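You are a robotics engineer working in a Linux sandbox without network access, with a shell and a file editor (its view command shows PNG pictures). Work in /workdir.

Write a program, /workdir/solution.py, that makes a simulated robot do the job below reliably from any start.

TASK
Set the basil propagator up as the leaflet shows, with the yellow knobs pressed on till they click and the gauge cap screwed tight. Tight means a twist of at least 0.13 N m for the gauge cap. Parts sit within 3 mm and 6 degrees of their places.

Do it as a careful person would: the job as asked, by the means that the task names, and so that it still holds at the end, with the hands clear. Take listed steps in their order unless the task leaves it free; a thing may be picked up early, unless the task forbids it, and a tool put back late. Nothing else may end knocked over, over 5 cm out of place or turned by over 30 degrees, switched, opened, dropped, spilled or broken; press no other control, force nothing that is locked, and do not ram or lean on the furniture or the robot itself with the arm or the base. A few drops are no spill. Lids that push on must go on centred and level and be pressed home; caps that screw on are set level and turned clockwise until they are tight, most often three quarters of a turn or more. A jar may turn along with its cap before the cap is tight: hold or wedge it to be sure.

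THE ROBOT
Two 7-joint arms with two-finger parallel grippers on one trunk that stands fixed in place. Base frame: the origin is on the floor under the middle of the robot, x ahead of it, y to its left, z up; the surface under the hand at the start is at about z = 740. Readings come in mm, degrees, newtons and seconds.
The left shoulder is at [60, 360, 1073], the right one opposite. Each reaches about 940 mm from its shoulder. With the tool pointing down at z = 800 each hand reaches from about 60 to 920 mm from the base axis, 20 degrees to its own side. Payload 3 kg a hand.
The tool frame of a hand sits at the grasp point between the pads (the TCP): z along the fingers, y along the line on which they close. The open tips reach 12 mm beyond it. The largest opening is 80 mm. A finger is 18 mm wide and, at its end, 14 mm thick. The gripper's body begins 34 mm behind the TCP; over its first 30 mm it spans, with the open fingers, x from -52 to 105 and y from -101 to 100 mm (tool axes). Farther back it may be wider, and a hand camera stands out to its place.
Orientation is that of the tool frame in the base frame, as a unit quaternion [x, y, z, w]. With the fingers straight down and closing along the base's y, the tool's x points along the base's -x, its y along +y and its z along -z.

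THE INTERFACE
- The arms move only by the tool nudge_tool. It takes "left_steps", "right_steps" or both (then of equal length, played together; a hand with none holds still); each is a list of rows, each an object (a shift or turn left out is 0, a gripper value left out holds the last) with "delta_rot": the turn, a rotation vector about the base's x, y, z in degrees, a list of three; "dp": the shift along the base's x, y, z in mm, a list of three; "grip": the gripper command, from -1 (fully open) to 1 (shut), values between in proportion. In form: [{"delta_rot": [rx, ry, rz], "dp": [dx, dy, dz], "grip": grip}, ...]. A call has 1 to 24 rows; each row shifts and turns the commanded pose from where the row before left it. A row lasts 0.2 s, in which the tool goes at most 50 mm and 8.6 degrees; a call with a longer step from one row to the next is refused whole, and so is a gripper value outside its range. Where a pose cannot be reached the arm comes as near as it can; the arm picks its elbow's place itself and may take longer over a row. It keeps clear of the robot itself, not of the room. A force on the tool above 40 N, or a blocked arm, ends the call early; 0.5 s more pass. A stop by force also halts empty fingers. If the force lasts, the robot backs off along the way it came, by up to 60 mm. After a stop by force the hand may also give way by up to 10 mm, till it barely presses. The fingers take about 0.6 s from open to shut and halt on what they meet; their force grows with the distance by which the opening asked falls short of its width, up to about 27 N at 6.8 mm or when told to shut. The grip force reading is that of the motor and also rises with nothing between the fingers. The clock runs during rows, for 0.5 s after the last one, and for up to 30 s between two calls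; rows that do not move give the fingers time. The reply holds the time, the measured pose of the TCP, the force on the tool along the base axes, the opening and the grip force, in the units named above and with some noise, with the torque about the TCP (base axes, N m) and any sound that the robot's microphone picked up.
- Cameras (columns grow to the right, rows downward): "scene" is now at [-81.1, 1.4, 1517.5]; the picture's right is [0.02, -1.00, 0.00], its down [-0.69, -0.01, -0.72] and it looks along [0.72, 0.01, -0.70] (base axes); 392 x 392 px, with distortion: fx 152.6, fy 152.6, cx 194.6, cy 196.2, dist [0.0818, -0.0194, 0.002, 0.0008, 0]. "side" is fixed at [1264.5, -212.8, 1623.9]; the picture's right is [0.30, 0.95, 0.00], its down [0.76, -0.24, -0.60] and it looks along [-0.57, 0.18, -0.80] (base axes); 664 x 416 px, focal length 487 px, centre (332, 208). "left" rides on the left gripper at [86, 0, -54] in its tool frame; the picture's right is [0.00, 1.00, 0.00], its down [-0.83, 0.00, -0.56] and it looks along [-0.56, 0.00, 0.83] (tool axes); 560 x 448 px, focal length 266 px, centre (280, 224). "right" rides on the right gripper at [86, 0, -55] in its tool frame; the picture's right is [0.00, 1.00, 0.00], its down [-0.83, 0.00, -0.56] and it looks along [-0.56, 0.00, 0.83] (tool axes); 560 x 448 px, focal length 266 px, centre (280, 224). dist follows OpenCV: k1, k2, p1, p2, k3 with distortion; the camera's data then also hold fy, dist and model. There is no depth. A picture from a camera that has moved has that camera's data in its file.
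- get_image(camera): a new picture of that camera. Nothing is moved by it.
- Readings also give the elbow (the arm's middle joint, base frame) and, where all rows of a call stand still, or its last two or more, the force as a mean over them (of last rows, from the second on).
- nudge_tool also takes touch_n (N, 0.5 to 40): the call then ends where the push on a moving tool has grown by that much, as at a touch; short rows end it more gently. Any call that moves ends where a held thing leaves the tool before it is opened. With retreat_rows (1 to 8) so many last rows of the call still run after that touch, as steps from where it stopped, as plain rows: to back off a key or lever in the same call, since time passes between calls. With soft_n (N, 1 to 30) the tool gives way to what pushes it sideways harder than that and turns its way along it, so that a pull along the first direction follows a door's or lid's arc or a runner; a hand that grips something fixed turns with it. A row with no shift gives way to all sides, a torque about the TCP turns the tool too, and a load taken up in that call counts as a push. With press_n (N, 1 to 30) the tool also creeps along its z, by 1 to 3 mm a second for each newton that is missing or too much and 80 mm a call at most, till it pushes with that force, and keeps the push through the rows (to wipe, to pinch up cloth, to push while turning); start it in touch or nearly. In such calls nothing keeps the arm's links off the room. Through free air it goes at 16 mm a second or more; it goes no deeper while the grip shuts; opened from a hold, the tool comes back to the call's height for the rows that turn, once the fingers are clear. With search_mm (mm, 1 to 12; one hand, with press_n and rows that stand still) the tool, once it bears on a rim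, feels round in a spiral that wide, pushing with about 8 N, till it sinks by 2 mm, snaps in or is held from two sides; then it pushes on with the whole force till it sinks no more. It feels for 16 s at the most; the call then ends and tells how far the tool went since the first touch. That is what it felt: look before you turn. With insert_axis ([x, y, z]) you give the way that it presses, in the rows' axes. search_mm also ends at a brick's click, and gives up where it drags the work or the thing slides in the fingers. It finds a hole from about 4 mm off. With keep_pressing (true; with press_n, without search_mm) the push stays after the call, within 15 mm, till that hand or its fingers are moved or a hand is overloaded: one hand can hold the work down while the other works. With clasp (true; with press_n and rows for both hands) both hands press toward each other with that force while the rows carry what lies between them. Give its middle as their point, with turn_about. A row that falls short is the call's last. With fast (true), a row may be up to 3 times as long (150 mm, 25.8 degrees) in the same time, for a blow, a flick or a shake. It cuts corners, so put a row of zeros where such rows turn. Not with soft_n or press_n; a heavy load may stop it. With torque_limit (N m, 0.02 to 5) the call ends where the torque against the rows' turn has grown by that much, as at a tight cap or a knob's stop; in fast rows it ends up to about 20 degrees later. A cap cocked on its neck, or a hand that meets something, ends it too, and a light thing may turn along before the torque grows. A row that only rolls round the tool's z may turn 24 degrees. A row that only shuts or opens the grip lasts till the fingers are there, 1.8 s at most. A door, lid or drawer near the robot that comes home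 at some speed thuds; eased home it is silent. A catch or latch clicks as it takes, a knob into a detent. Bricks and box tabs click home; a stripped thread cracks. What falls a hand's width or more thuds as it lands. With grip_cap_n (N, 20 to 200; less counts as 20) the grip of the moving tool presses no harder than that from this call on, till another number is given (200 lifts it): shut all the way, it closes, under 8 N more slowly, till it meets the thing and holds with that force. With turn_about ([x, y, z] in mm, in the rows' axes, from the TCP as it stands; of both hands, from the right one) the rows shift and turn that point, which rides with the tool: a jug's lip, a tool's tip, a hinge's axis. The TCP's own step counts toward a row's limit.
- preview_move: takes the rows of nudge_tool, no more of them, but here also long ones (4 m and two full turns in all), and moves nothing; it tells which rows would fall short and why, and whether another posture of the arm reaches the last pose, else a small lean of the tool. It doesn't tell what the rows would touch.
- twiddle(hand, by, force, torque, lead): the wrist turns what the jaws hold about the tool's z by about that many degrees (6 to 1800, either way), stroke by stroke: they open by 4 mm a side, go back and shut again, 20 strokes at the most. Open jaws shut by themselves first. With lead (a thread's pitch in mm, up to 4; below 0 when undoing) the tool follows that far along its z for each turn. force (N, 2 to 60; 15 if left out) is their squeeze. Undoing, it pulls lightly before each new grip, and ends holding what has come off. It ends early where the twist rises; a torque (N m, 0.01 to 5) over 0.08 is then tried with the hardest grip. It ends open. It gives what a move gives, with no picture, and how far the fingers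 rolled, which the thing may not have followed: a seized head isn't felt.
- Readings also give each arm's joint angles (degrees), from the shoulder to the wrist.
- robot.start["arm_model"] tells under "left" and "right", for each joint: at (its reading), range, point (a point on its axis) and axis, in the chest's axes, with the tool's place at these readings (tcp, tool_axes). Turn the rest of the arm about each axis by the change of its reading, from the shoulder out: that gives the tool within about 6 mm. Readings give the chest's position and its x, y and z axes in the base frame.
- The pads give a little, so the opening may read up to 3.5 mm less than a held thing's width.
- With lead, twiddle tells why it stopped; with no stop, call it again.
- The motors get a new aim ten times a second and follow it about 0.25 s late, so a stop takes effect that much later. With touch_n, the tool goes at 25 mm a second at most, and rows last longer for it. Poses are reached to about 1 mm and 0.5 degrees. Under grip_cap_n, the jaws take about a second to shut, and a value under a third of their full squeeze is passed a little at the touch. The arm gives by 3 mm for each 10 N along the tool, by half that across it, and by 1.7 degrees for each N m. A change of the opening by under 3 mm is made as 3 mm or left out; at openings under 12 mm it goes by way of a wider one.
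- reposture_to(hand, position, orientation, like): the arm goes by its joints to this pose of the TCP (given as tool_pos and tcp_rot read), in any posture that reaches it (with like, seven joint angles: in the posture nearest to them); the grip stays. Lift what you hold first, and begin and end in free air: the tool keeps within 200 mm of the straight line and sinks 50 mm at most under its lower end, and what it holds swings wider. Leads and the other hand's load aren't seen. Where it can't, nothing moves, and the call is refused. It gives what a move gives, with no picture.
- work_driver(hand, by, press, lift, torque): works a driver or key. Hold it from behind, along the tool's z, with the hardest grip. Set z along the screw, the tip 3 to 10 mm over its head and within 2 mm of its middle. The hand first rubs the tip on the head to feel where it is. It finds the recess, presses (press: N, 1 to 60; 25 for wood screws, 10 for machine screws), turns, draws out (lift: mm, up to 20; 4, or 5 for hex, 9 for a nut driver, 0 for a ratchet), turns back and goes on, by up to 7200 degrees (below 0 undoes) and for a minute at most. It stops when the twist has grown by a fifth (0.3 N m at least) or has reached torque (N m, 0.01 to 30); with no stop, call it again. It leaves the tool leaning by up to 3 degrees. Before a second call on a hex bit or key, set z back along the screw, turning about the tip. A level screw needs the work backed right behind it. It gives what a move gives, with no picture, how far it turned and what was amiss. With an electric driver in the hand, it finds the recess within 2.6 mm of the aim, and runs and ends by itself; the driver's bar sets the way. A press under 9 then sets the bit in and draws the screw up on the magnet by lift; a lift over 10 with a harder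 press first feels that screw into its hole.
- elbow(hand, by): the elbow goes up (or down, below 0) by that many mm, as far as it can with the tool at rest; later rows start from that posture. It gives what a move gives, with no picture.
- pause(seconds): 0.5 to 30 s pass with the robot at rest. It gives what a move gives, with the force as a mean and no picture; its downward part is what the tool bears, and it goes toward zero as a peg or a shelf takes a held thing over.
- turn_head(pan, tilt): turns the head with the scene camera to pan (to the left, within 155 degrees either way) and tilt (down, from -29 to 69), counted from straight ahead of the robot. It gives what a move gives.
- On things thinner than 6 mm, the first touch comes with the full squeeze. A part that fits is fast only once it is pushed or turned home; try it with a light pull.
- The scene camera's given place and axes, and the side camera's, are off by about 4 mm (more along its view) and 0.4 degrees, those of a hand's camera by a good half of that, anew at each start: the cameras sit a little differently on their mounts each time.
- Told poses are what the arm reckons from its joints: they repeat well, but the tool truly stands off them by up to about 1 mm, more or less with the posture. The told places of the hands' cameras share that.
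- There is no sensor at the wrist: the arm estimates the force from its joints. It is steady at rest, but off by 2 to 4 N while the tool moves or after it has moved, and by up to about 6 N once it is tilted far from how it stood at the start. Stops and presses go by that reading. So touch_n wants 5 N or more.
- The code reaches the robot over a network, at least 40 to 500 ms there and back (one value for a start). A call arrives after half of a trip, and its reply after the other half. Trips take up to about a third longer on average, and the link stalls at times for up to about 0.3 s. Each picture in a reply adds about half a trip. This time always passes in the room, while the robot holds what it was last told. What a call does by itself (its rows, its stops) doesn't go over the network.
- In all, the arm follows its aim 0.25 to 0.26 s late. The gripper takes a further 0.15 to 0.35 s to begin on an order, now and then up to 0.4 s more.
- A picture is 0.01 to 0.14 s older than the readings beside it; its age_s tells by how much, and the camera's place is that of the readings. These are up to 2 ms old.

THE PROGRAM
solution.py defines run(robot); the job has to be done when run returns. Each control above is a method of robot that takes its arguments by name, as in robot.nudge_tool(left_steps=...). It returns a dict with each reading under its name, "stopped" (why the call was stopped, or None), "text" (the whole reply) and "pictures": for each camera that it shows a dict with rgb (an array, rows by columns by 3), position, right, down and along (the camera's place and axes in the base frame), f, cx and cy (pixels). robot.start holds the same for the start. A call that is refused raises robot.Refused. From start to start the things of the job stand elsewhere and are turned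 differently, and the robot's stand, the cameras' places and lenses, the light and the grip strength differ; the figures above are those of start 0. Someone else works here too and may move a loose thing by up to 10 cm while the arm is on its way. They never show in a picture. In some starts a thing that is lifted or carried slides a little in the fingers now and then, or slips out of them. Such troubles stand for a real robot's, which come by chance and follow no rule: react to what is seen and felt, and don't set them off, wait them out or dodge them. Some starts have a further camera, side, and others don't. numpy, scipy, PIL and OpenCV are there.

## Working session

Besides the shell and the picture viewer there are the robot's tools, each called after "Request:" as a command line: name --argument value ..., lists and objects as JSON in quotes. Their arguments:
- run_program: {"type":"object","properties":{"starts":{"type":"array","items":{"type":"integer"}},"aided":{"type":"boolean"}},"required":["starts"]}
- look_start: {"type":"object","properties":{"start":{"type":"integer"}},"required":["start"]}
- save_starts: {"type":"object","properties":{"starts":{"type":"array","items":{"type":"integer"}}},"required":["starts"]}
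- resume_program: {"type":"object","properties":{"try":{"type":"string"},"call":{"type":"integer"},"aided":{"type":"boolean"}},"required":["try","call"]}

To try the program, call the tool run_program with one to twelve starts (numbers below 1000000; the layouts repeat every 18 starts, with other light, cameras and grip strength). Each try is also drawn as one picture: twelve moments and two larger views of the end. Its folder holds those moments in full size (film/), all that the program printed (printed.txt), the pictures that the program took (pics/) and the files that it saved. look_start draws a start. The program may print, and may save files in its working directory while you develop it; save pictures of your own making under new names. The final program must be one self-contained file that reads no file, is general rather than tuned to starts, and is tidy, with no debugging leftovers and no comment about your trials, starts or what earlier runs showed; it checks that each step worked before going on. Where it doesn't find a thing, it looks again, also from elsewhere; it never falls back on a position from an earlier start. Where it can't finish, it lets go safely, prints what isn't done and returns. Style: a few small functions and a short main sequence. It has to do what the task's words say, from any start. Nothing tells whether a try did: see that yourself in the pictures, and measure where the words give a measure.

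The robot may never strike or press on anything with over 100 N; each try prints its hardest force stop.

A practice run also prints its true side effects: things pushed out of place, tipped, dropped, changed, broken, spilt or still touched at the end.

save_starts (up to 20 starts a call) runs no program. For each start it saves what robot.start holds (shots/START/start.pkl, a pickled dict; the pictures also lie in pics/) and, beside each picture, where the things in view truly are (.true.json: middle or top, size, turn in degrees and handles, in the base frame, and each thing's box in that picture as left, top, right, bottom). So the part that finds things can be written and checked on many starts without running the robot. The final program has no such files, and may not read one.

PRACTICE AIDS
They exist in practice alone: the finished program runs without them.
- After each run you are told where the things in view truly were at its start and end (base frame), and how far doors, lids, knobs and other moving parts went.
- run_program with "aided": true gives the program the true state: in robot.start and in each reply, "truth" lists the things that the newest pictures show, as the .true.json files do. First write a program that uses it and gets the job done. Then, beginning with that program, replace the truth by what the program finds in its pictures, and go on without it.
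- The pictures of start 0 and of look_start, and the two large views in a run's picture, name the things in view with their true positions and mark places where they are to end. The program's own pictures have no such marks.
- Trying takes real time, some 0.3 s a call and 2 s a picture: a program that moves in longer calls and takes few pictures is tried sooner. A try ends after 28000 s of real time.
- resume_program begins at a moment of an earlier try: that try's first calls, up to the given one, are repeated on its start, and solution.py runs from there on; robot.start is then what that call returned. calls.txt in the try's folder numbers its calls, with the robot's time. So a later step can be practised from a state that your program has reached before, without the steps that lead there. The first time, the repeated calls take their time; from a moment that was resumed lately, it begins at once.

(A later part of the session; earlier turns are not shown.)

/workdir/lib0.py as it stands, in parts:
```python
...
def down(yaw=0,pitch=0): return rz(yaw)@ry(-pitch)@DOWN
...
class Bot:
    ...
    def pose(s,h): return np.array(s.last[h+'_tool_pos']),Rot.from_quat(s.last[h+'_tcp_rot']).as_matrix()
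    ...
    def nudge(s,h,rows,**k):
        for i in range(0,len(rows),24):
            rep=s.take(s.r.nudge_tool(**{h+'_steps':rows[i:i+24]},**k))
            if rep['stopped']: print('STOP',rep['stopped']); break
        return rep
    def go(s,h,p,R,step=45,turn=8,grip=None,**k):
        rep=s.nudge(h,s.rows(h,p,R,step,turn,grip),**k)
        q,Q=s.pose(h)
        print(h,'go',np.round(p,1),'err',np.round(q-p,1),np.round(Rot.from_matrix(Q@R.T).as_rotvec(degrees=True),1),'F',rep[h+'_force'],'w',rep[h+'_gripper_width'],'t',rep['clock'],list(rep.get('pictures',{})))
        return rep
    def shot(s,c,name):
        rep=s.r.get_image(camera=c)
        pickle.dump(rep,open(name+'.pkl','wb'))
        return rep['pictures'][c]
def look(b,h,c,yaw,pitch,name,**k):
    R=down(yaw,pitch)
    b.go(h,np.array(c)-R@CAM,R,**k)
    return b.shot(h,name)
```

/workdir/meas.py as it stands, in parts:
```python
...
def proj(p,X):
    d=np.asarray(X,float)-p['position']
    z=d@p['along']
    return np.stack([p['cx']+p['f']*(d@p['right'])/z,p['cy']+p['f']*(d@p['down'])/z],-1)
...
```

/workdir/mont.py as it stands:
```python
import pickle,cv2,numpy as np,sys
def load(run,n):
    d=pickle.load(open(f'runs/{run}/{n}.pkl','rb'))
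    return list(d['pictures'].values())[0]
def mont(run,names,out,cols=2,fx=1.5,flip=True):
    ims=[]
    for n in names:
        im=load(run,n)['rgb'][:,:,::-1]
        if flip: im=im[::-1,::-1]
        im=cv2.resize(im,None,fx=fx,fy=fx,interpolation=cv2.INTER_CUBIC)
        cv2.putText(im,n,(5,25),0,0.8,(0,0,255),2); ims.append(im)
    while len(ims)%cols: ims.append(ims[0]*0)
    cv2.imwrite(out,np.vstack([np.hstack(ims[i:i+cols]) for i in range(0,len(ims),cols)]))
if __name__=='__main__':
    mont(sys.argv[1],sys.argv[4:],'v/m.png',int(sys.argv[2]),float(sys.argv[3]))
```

View /workdir/v/a.png

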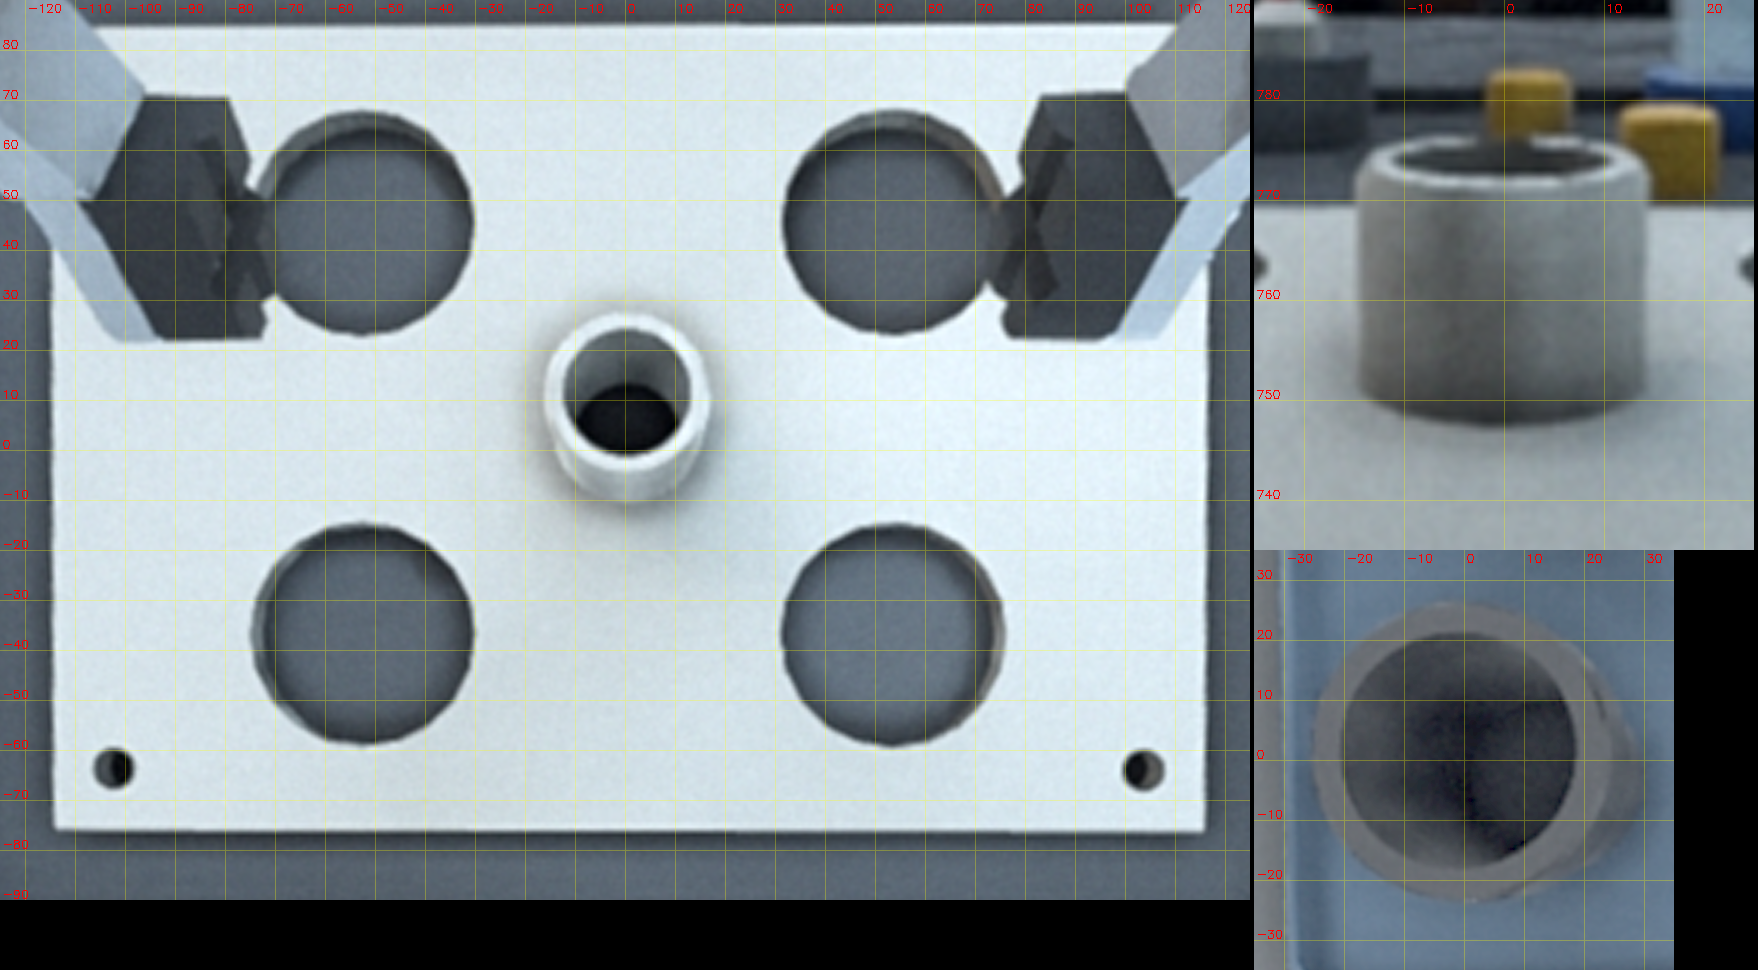

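View /workdir/v/b.png

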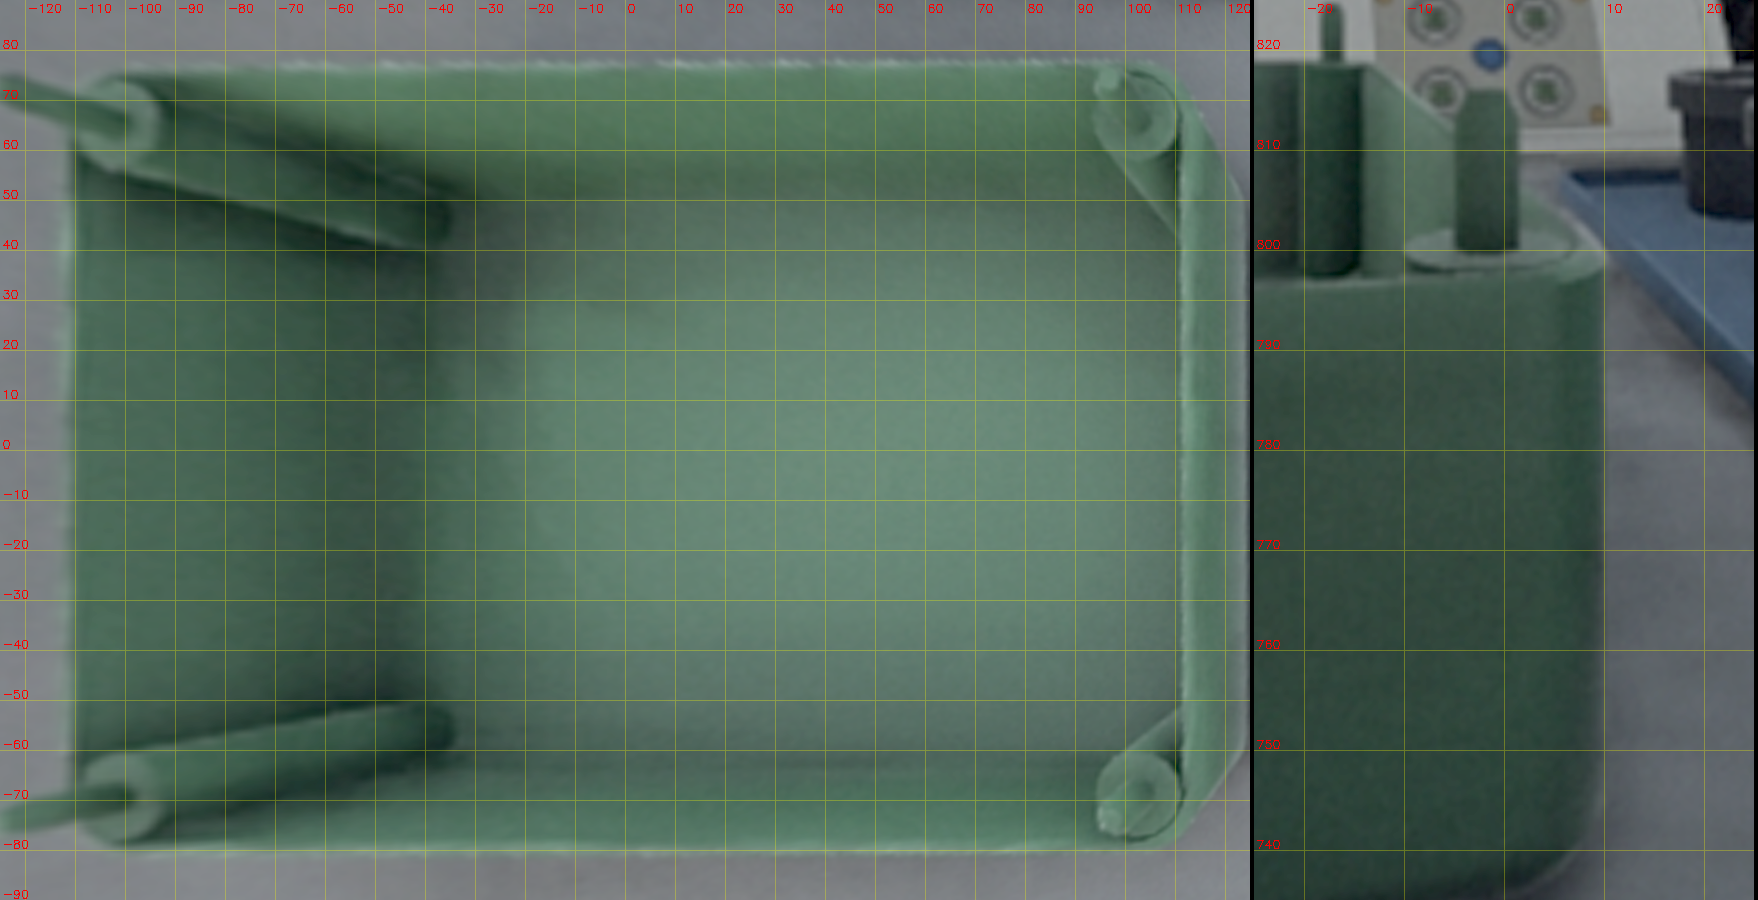

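```bash
cd /workdir; cat lib0.py > solution.py; cat >> solution.py <<'E'
def run(robot):
    b=Bot(robot)
    h='left'
    b.go(h,[670,291,860],down(0))
    for i in range(3): b.go(h,[670,291,860],down(0))
    for i in range(3):
        r=b.nudge(h,[{'dp':[0,0,0]}]); print(r['left_tool_pos'],r['left_force'])
    for i in range(4):
        r=b.nudge(h,[{'dp':[0.3,0.3,0]}]); print(r['left_tool_pos'],r['left_force'])
    for i in range(4):
        r=b.nudge(h,[{'dp':[-0.3,-0.3,0]}]); print(r['left_tool_pos'],r['left_force'])
    k=0
    for p,yaw,pitch in [([670,291,860],0,0),([670,291,860],60,0),([670,291,860],120,0),([670,291,860],180,0),([670,291,860],90,0),([670,291,860],0,0),([670,291,860],-60,0),([670,291,900],0,-20),([620,291,900],0,0),([620,250,860],0,20),([670,291,800],0,0)]:
        r=b.go(h,p,down(yaw,pitch),turn=8); print(r['left_joint angles'],r.get("left joints allow a turn about the tool's z of"))
        b.shot(h,f'cal{k}'); k+=1
    b.go(h,[560,350,950],down(0))
    h='right'
    t=np.radians(5); c=np.array([698,-28,0.]); w=c+79*np.array([np.sin(t),-np.cos(t),0])
    b.go(h,w+[0,0,900],down(5),grip=0.1)
    b.shot(h,'t0')
    b.go(h,w+[0,0,788],down(5),step=25)
    r=b.nudge(h,[{'grip':1}]); print(r['text'])
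    b.shot(h,'t1')
    c2=np.array([630,-15,0.])
    rows=[]; prev=w
    n=20
    for i in range(1,n+1):
        a=np.radians(5-95*i/n); q=c+(c2-c)*i/n+79*np.array([np.sin(a),-np.cos(a),0])
        rows.append({'dp':(q-prev).tolist(),'delta_rot':[0,0,-95/n]}); prev=q
    r=b.nudge(h,rows); print(r['text'])
    b.nudge(h,[{'grip':0.1}])
    p,R=b.pose(h)
    b.go(h,p+[0,0,100],R)
    b.go(h,[560,-15,930],down(0),grip=-1)
    b.shot(h,'t2')
E
```

```text
(no output)
```

Request:
run_program --starts '[0]'

```text
start 0: the program ran to its end; ended at 66 s after 48 calls; force stops 0; side effects: none; picture: runs/005_start0/film.png
truly, at the start (base frame, mm): propagator tank middle [698.0, -28.0, 778.0], turned -175.0 degrees; planting deck middle [670.0, 291.0, 758.0], turned -90.0 degrees; level float middle [850.0, 341.0, 796.0], turned -90.0 degrees; seedling pot middle [633.0, -224.0, 766.0], turned -89.0 degrees; basil seedling middle [635.0, -306.0, 780.0], turned -179.0 degrees; clear dome middle [637.0, -391.0, 776.0], turned -89.0 degrees; seedling pot middle [711.0, -223.0, 766.0], turned -89.0 degrees; basil seedling middle [713.0, -305.0, 780.0], turned -144.0 degrees; clear dome middle [715.0, -390.0, 776.0], turned -89.0 degrees; seedling pot middle [789.0, -221.0, 766.0], turned -89.0 degrees; basil seedling middle [791.0, -303.0, 780.0], turned -109.0 degrees; clear dome middle [792.0, -388.0, 776.0], turned -89.0 degrees; seedling pot middle [867.0, -219.0, 766.0], turned -89.0 degrees; basil seedling middle [869.0, -301.0, 780.0], turned -74.0 degrees; clear dome middle [870.0, -386.0, 776.0], turned -89.0 degrees; locking knob middle [813.0, 418.0, 751.0], turned -135.0 degrees
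truly, at the end (base frame, mm): propagator tank middle [629.0, -16.0, 778.0], turned 90.0 degrees; planting deck middle [670.0, 291.0, 758.0], turned -90.0 degrees; level float middle [850.0, 341.0, 796.0], turned -90.0 degrees; seedling pot middle [633.0, -224.0, 766.0], turned -89.0 degrees; basil seedling middle [635.0, -306.0, 780.0], turned -179.0 degrees; clear dome middle [637.0, -391.0, 776.0], turned -89.0 degrees; seedling pot middle [711.0, -223.0, 766.0], turned -89.0 degrees; basil seedling middle [713.0, -305.0, 780.0], turned -144.0 degrees; clear dome middle [715.0, -390.0, 776.0], turned -89.0 degrees; seedling pot middle [789.0, -221.0, 766.0], turned -89.0 degrees; basil seedling middle [791.0, -303.0, 780.0], turned -109.0 degrees; clear dome middle [792.0, -388.0, 776.0], turned -89.0 degrees; seedling pot middle [867.0, -219.0, 766.0], turned -89.0 degrees; basil seedling middle [869.0, -301.0, 780.0], turned -74.0 degrees; clear dome middle [870.0, -386.0, 776.0], turned -89.0 degrees; locking knob middle [813.0, 418.0, 751.0], turned -135.0 degrees
37.0] [200.0, -150.0]
left go [620 250 860] err [ 0.2 -0.2  0. ] [-0.1  0.2  0.1] F [-0.5, 1.0, 0.1] w 80.0 t 43.6 []
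[91.4, 79.0, -80.8, 127.8, 99.8, 60.3, -40.0] [170.0, -160.0]
left go [670 291 800] err [ 0.  -0.3 -0.5] [ 0.1  0.  -0.1] F [0.4, -1.7, 2.0] w 80.0 t 45.5 []
[69.4, 81.9, -76.8, 106.0, 85.6, 75.1, -35.2] [170.0, -150.0]
left go [560 350 950] err [-0.1 -0.5  0.3] [ 0.  -0.3 -0.1] F [0.2, 0.2, 1.1] w 80.0 t 47.8 []
right go [ 704.9 -106.7  900. ] err [-0.5  1.4  0. ] [ 0.  -0.1  0. ] F [-0.6, -1.0, -1.2] w 36.8 t 50.2 []
right go [ 704.9 -106.7  788. ] err [ 0.2 -0.8  0.7] [ 0.1 -0.1  0.2] F [1.7, 0.7, 0.9] w 36.8 t 52.5 []
clock: 54.1
left_tool_pos: [560.3, 349.9, 949.8]
left_tcp_rot: [0.001, 1.0, 0.001, 0.002]
left_force: [0.0, 1.7, 0.6]
left_mean force: [0.01, 1.67, 0.64]
left_torque: [0.01, 0.05, 0.11]
left_gripper_width: 80.0
left_grip_force: 0.0
left_joint angles: [84.4, 72.7, -96.1, 129.6, 72.9, 83.4, -45.2]
left_elbow: [171.0, 69.8, 1175.1]
right_tool_pos: [705.1, -107.4, 787.8]
right_tcp_rot: [-0.045, 0.999, 0.0, 0.001]
right_force: [1.3, 0.5, 0.4]
right_mean force: [1.49, 0.49, 0.46]
right_torque: [-0.05, -0.24, -0.07]
right_gripper_width: 2.9
right_grip_force: 26.6
right_joint angles: [15.5, 47.5, 6.8, 91.1, -7.6, 41.8, 20.7]
right_elbow: [334.9, -273.9, 1226.0]
right joints allow a turn about the tool's z of: [130.0, -250.0]
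chest position: [0.1, -0.1, 1073.0]
chest axes: [[1.0, 0.0, 0.0], [0.0, 1.0, 0.0], [0.0, 0.0, 1.0]]
head pan, tilt: [0.9, 44.0]
clock: 59.4
left_tool_pos: [560.2, 350.1, 949.8]
left_tcp_rot: [0.001, 1.0, 0.001, 0.002]
left_force: [-1.1, 1.5, 1.3]
left_torque: [-0.05, 0.04, 0.18]
left_gripper_width: 80.0
left_grip_force: 0.0
left_joint angles: [84.4, 72.7, -96.1, 129.7, 72.9, 83.4, -45.3]
left_elbow: [171.0, 69.8, 1175.1]
right_tool_pos: [551.2, -15.8, 787.2]
right_tcp_rot: [0.706, 0.708, 0.002, -0.002]
right_force: [-0.9, -0.4, -1.0]
right_torque: [0.28, -0.37, 0.24]
right_gripper_width: 2.9
right_grip_force: 26.7
right_joint angles: [51.5, 36.2, -15.9, 114.7, 18.6, 31.3, 112.4]
right_elbow: [234.0, -178.1, 1280.9]
right joints allow a turn about the tool's z of: [20.0, -360.0]
chest position: [0.1, -0.2, 1073.0]
chest axes: [[1.0, 0.0, 0.0], [0.0, 1.0, 0.0001], [0.0, -0.0001, 1.0]]
head pan, tilt: [0.9, 44.0]
right go [551.2 -15.9 888.3] err [ 0.1  0.2 -0.7] [-0.1 -0.1 -0. ] F [-1.3, 0.3, -1.7] w 35.8 t 62.2 []
right go [560 -15 930] err [ 0.2  0.8 -0.3] [ 0.  -0.1  0.1] F [-0.3, -1.4, -1.3] w 80.0 t 65.4 []
```

```bash
cd /workdir; cut -c1-250 runs/005_start0/printed.txt | grep -v -E "^(left_|chest|head)"
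```

```text
left go [670 291 860] err [ 0.6  0.6 -0.2] [-0.1  0.1 -0.1] F [1.2, 0.0, 1.2] w 80.0 t 1.9 []
left go [670 291 860] err [-0.5 -0.2 -0.1] [0. 0. 0.] F [1.1, 0.7, 1.0] w 80.0 t 3.1 []
left go [670 291 860] err [-0.4 -0.2  0. ] [0. 0. 0.] F [1.1, 0.7, 1.1] w 80.0 t 4.2 []
left go [670 291 860] err [ 0.4 -0.3 -0.2] [0. 0. 0.] F [0.3, 0.8, 1.1] w 80.0 t 5.2 []
[670.5, 290.6, 859.8] [0.3, 0.8, 1.0]
[670.5, 290.6, 859.8] [0.2, 0.8, 1.0]
[670.5, 290.6, 859.8] [0.3, 0.9, 1.0]
[670.5, 290.6, 859.8] [0.3, 0.8, 1.0]
[670.3, 291.9, 859.9] [1.4, 0.6, 1.2]
[671.6, 291.8, 860.1] [1.6, 1.0, 1.1]
[671.5, 291.8, 860.0] [1.7, 1.0, 1.1]
[671.5, 291.8, 860.0] [1.7, 1.0, 1.1]
[671.5, 291.8, 860.0] [1.6, 1.0, 1.1]
[670.4, 291.6, 860.0] [2.0, 1.5, 1.0]
[670.5, 290.7, 859.8] [2.4, 1.8, 2.0]
left go [670 291 860] err [-0.4 -0.2  0. ] [0. 0. 0.] F [2.3, 1.1, 2.1] w 80.0 t 17.6 []
[9.2, 27.8, -2.8, 113.4, 2.0, 38.9, 5.1] [250.0, -150.0]
left go [670 291 860] err [-0.4  0.5  0.2] [0.3 0.  0.4] F [-0.6, 0.5, 1.0] w 80.0 t 20.5 []
[19.6, 28.5, -13.6, 113.2, 9.8, 39.4, 60.4] [310.0, -90.0]
left go [670 291 860] err [-0.5 -0.5  0.8] [-0.1  0.1  0.1] F [-0.9, 0.2, 2.2] w 80.0 t 23.4 []
[29.6, 30.2, -24.0, 112.8, 18.4, 40.7, 114.6] [360.0, -30.0]
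left go [670 291 860] err [ 0.2  0.3 -0.8] [  0.1  -0.1 -26.1] F [0.5, 1.9, 1.5] w 80.0 t 26.6 []
[71.6, 84.9, -86.1, 107.2, 86.3, 84.7, 118.7] [330.0, 0.0]
left go [670 291 860] err [0.1 0.  0.6] [ 0.3 -0.   0.2] F [-0.2, -0.4, 2.2] w 80.0 t 30.2 []
[71.1, 79.0, -82.7, 107.2, 81.3, 79.7, 55.5] [340.0, -60.0]
left go [670 291 860] err [ 0.3 -0.3 -0.1] [ 0.2  0.2 -0.2] F [0.4, 1.3, 1.4] w 80.0 t 33.9 []
[70.3, 75.0, -80.0, 107.1, 77.9, 76.4, -34.2] [250.0, -150.0]
left go [670 291 860] err [ 0.7  0.1 -0.4] [ 0.1  0.4 -0. ] F [0.2, 0.6, 1.3] w 80.0 t 36.9 []
[69.6, 72.0, -78.1, 107.1, 75.4, 74.1, -93.5] [190.0, -210.0]
left go [670 291 900] err [-0.5 -0.7 -0.8] [ 0.1 -0.1 -0. ] F [-0.5, -0.6, 3.8] w 80.0 t 39.8 []
[58.4, 73.8, -81.4, 88.4, 64.1, 99.8, -27.7] [200.0, -150.0]
left go [620 291 900] err [-0.6  0.9  0.9] [-0.2 -0.2  0. ] F [1.6, 1.6, 0.7] w 80.0 t 41.7 []
[79.8, 74.2, -87.2, 118.2, 77.5, 80.2, -37.0] [200.0, -150.0]
left go [620 250 860] err [ 0.2 -0.2  0. ] [-0.1  0.2  0.1] F [-0.5, 1.0, 0.1] w 80.0 t 43.6 []
[91.4, 79.0, -80.8, 127.8, 99.8, 60.3, -40.0] [170.0, -160.0]
left go [670 291 800] err [ 0.  -0.3 -0.5] [ 0.1  0.  -0.1] F [0.4, -1.7, 2.0] w 80.0 t 45.5 []
[69.4, 81.9, -76.8, 106.0, 85.6, 75.1, -35.2] [170.0, -150.0]
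left go [560 350 950] err [-0.1 -0.5  0.3] [ 0.  -0.3 -0.1] F [0.2, 0.2, 1.1] w 80.0 t 47.8 []
right go [ 704.9 -106.7  900. ] err [-0.5  1.4  0. ] [ 0.  -0.1  0. ] F [-0.6, -1.0, -1.2] w 36.8 t 50.2 []
right go [ 704.9 -106.7  788. ] err [ 0.2 -0.8  0.7] [ 0.1 -0.1  0.2] F [1.7, 0.7, 0.9] w 36.8 t 52.5 []
clock: 54.1
right_tool_pos: [705.1, -107.4, 787.8]
right_tcp_rot: [-0.045, 0.999, 0.0, 0.001]
right_force: [1.3, 0.5, 0.4]
right_mean force: [1.49, 0.49, 0.46]
right_torque: [-0.05, -0.24, -0.07]
right_gripper_width: 2.9
right_grip_force: 26.6
right_joint angles: [15.5, 47.5, 6.8, 91.1, -7.6, 41.8, 20.7]
right_elbow: [334.9, -273.9, 1226.0]
right joints allow a turn about the tool's z of: [130.0, -250.0]
clock: 59.4
right_tool_pos: [551.2, -15.8, 787.2]
right_tcp_rot: [0.706, 0.708, 0.002, -0.002]
right_force: [-0.9, -0.4, -1.0]
right_torque: [0.28, -0.37, 0.24]
right_gripper_width: 2.9
right_grip_force: 26.7
right_joint angles: [51.5, 36.2, -15.9, 114.7, 18.6, 31.3, 112.4]
right_elbow: [234.0, -178.1, 1280.9]
right joints allow a turn about the tool's z of: [20.0, -360.0]
right go [551.2 -15.9 888.3] err [ 0.1  0.2 -0.7] [-0.1 -0.1 -0. ] F [-1.3, 0.3, -1.7] w 35.8 t 62.2 []
right go [560 -15 930] err [ 0.2  0.8 -0.3] [ 0.  -0.1  0.1] F [-0.3, -1.4, -1.3] w 80.0 t 65.4 []
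```

```bash
cd /workdir; cat > caltest.py <<'E'
from meas import *
from scipy.spatial.transform import Rotation as Rot
from scipy.optimize import least_squares
from scipy.ndimage import map_coordinates, gaussian_filter1d
import sys
def deckpts(g):
    P=[];N=[]
    L,W,hx,hy,hr,px,py,pr=g
    for s in(-1,1):
        for t in np.linspace(-.97,.97,40): P.append([t*L,s*W]);N.append([0,s])
        for t in np.linspace(-.97,.97,28): P.append([s*L,t*W]);N.append([s,0])
    for sx in(-1,1):
        for sy in(-1,1):
            for (cx,cy,r,n) in((hx,hy,hr,10),(px,py,pr,32)):
                for a in np.arange(n)*2*np.pi/n:
                    P.append([sx*cx+r*np.cos(a),sy*cy+r*np.sin(a)]);N.append([-np.cos(a),-np.sin(a)])
    return np.c_[P,np.zeros(len(P))],np.c_[N,np.zeros(len(P))]
def cam(p,m):
    A=np.array([p['right'],p['down'],p['along']]).T
    U,_,Vt=np.linalg.svd(A);A=U@Vt
    B=A@Rot.from_rotvec(m[3:6],degrees=True).as_matrix()
    return dict(p,position=p['position']+A@m[:3],right=B[:,0],down=B[:,1],along=B[:,2])
def world(P,d): return P@Rot.from_euler('z',d[2],degrees=True).as_matrix().T+[d[0],d[1],d[3]]
def edges(img,uv,n,reach):
    s=np.arange(-reach-2,reach+2.01,0.5)
    q=uv[:,None]+s[None,:,None]*n[:,None]
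    pr=map_coordinates(img,[q[...,1]-.5,q[...,0]-.5],order=1,mode='nearest')
    g=-gaussian_filter1d(pr,1.5,axis=1,order=1,mode='nearest')
    k=g[:,4:-4].argmax(1)+4; i=np.arange(len(k))
    a,b,c=g[i,k-1],g[i,k],g[i,k+1]
    off=s[k]+0.5*np.clip(0.5*(a-c)/np.minimum(a-2*b+c,-1e-6),-1,1)
    ok=(uv[:,0]>4)&(uv[:,0]<556)&(uv[:,1]>4)&(uv[:,1]<444)
    return off,b*ok
pics=[load('005_start0',f'cal{i}') for i in range(11)]
def solve(ids,freeg=False,x0=None,freem=True):
    g0=np.array([115,80,103,68,4.2,53,41,22.2])
    x=np.r_[np.zeros(6),670,291,-90,748,g0] if x0 is None else x0.copy()
    free=np.r_[np.arange(6) if freem else [],6,7,8,(np.arange(9,18) if freeg else [])].astype(int)
    for reach in(10,5,3,2,2):
        obs=[]
        for i in ids:
            p=cam(pics[i],x); P,N=deckpts(x[10:])
            X=world(P,x[6:10]); uv=proj(p,X); n=proj(p,world(P+N*.1,x[6:10]))-uv
            T=np.cross(N,[0,0,1]); t=proj(p,world(P+T*.1,x[6:10]))-uv; t/=np.linalg.norm(t,axis=1)[:,None]
            n2=np.c_[t[:,1],-t[:,0]]; n=n2*np.sign((n2*n).sum(1))[:,None]
            off,st=edges(pics[i]['rgb'].astype(float).mean(2),uv,n,reach)
            ok=(st>8)&((X-p['position'])@p['along']>20)
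            obs.append((i,ok,n[ok],(uv+off[:,None]*n)[ok]))
        def res(y,split=False):
            z=x.copy(); z[free]=y
            P,N=deckpts(z[10:]); X=world(P,z[6:10])
            r=[((proj(cam(pics[i],z),X[ok])-q)*n).sum(1) for i,ok,n,q in obs]
            if split: return r
            return np.r_[np.concatenate(r),z[:3]/3,z[3:6]/.3]
        s=least_squares(res,x[free],loss='cauchy',f_scale=0.5 if reach<6 else 2)
        x[free]=s.x
    return x,[np.median(np.abs(r)).round(2) for r in res(x[free],True)]
np.set_printoptions(precision=2,suppress=True,linewidth=150)
x,r=solve(range(11),True); print(x,r)
for i in range(11):
    y,r=solve([i],x0=x,freem=False); print(i,y[6:9]-x[6:9],r)
for ids in ([0,1,2],[0,2],[3,4,5,6],[4,6],[5,7,9],[0,1,2,10]):
    y=x.copy(); y[:6]=0;y[9]=748
    y,r=solve(ids,x0=y); print(ids,y[:9],r)
E
python3 caltest.py
```

```text
[ -0.4   -1.31  -0.65   0.42   0.34  -0.23 671.38 291.53 -89.8  749.11 115.17  80.24 102.93  67.95   4.05  52.96  40.98  22.27] [np.float64(0.4), np.float64(0.12), np.float64(0.13), np.float64(0.16), np.float64(0.2), np.float64(0.14), np.float64(0.17), np.float64(0.11), np.float64(0.19), np.float64(0.21), np.float64(0.19)]
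0 [-0.13 -0.38  0.  ] [np.float64(0.13)]
1 [ 0.   -0.07  0.03] [np.float64(0.11)]
2 [-0.1  -0.08 -0.02] [np.float64(0.11)]
3 [-0.01  0.09 -0.  ] [np.float64(0.15)]
4 [0.17 0.12 0.02] [np.float64(0.14)]
5 [-0.09  0.09 -0.02] [np.float64(0.13)]
6 [ 0.11 -0.04 -0.02] [np.float64(0.12)]
7 [ 0.01 -0.13 -0.03] [np.float64(0.11)]
8 [-0.07  0.26 -0.02] [np.float64(0.19)]
9 [-0.01  0.14  0.02] [np.float64(0.19)]
10 [0.1  0.08 0.06] [np.float64(0.16)]
[0, 1, 2] [  0.11  -2.     0.14   0.42   0.18   0.05 671.19 291.34 -90.11] [np.float64(0.14), np.float64(0.1), np.float64(0.09)]
[0, 2] [  0.12  -1.97   0.19   0.42   0.18   0.05 671.18 291.31 -90.13] [np.float64(0.14), np.float64(0.09)]
[3, 4, 5, 6] [  0.19  -1.82   0.2    0.46   0.12   0.11 671.41 291.6  -90.21] [np.float64(0.13), np.float64(0.16), np.float64(0.13), np.float64(0.16)]
[4, 6] [  0.25  -1.8    0.24   0.48   0.12   0.05 671.49 291.58 -90.16] [np.float64(0.13), np.float64(0.12)]
[5, 7, 9] [  0.42  -2.75  -0.2    0.41   0.5   -0.39 670.39 292.93 -89.59] [np.float64(0.14), np.float64(0.21), np.float64(0.18)]
[0, 1, 2, 10] [ -0.26  -2.17   0.18   0.37   0.26   0.02 671.28 291.4  -90.04] [np.float64(0.21), np.float64(0.12), np.float64(0.09), np.float64(0.34)]
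```

```bash
cd /workdir; cat lib0.py > solution.py; cat >> solution.py <<'E'
def run(robot):
    b=Bot(robot)
    b.go('right',[560,-330,1010],down(0,10))
    look(b,'left',[480,230,1040],0,10,'L0')
    look(b,'left',[660,300,980],0,10,'L1')
    look(b,'right',[480,-250,1040],0,10,'R0')
    look(b,'right',[560,-380,1000],0,10,'R1')
    look(b,'right',[540,-80,1020],0,5,'R2')
    print(b.last['left_joint angles'],b.last['right_joint angles'])
E
```

```text
(no output)
```

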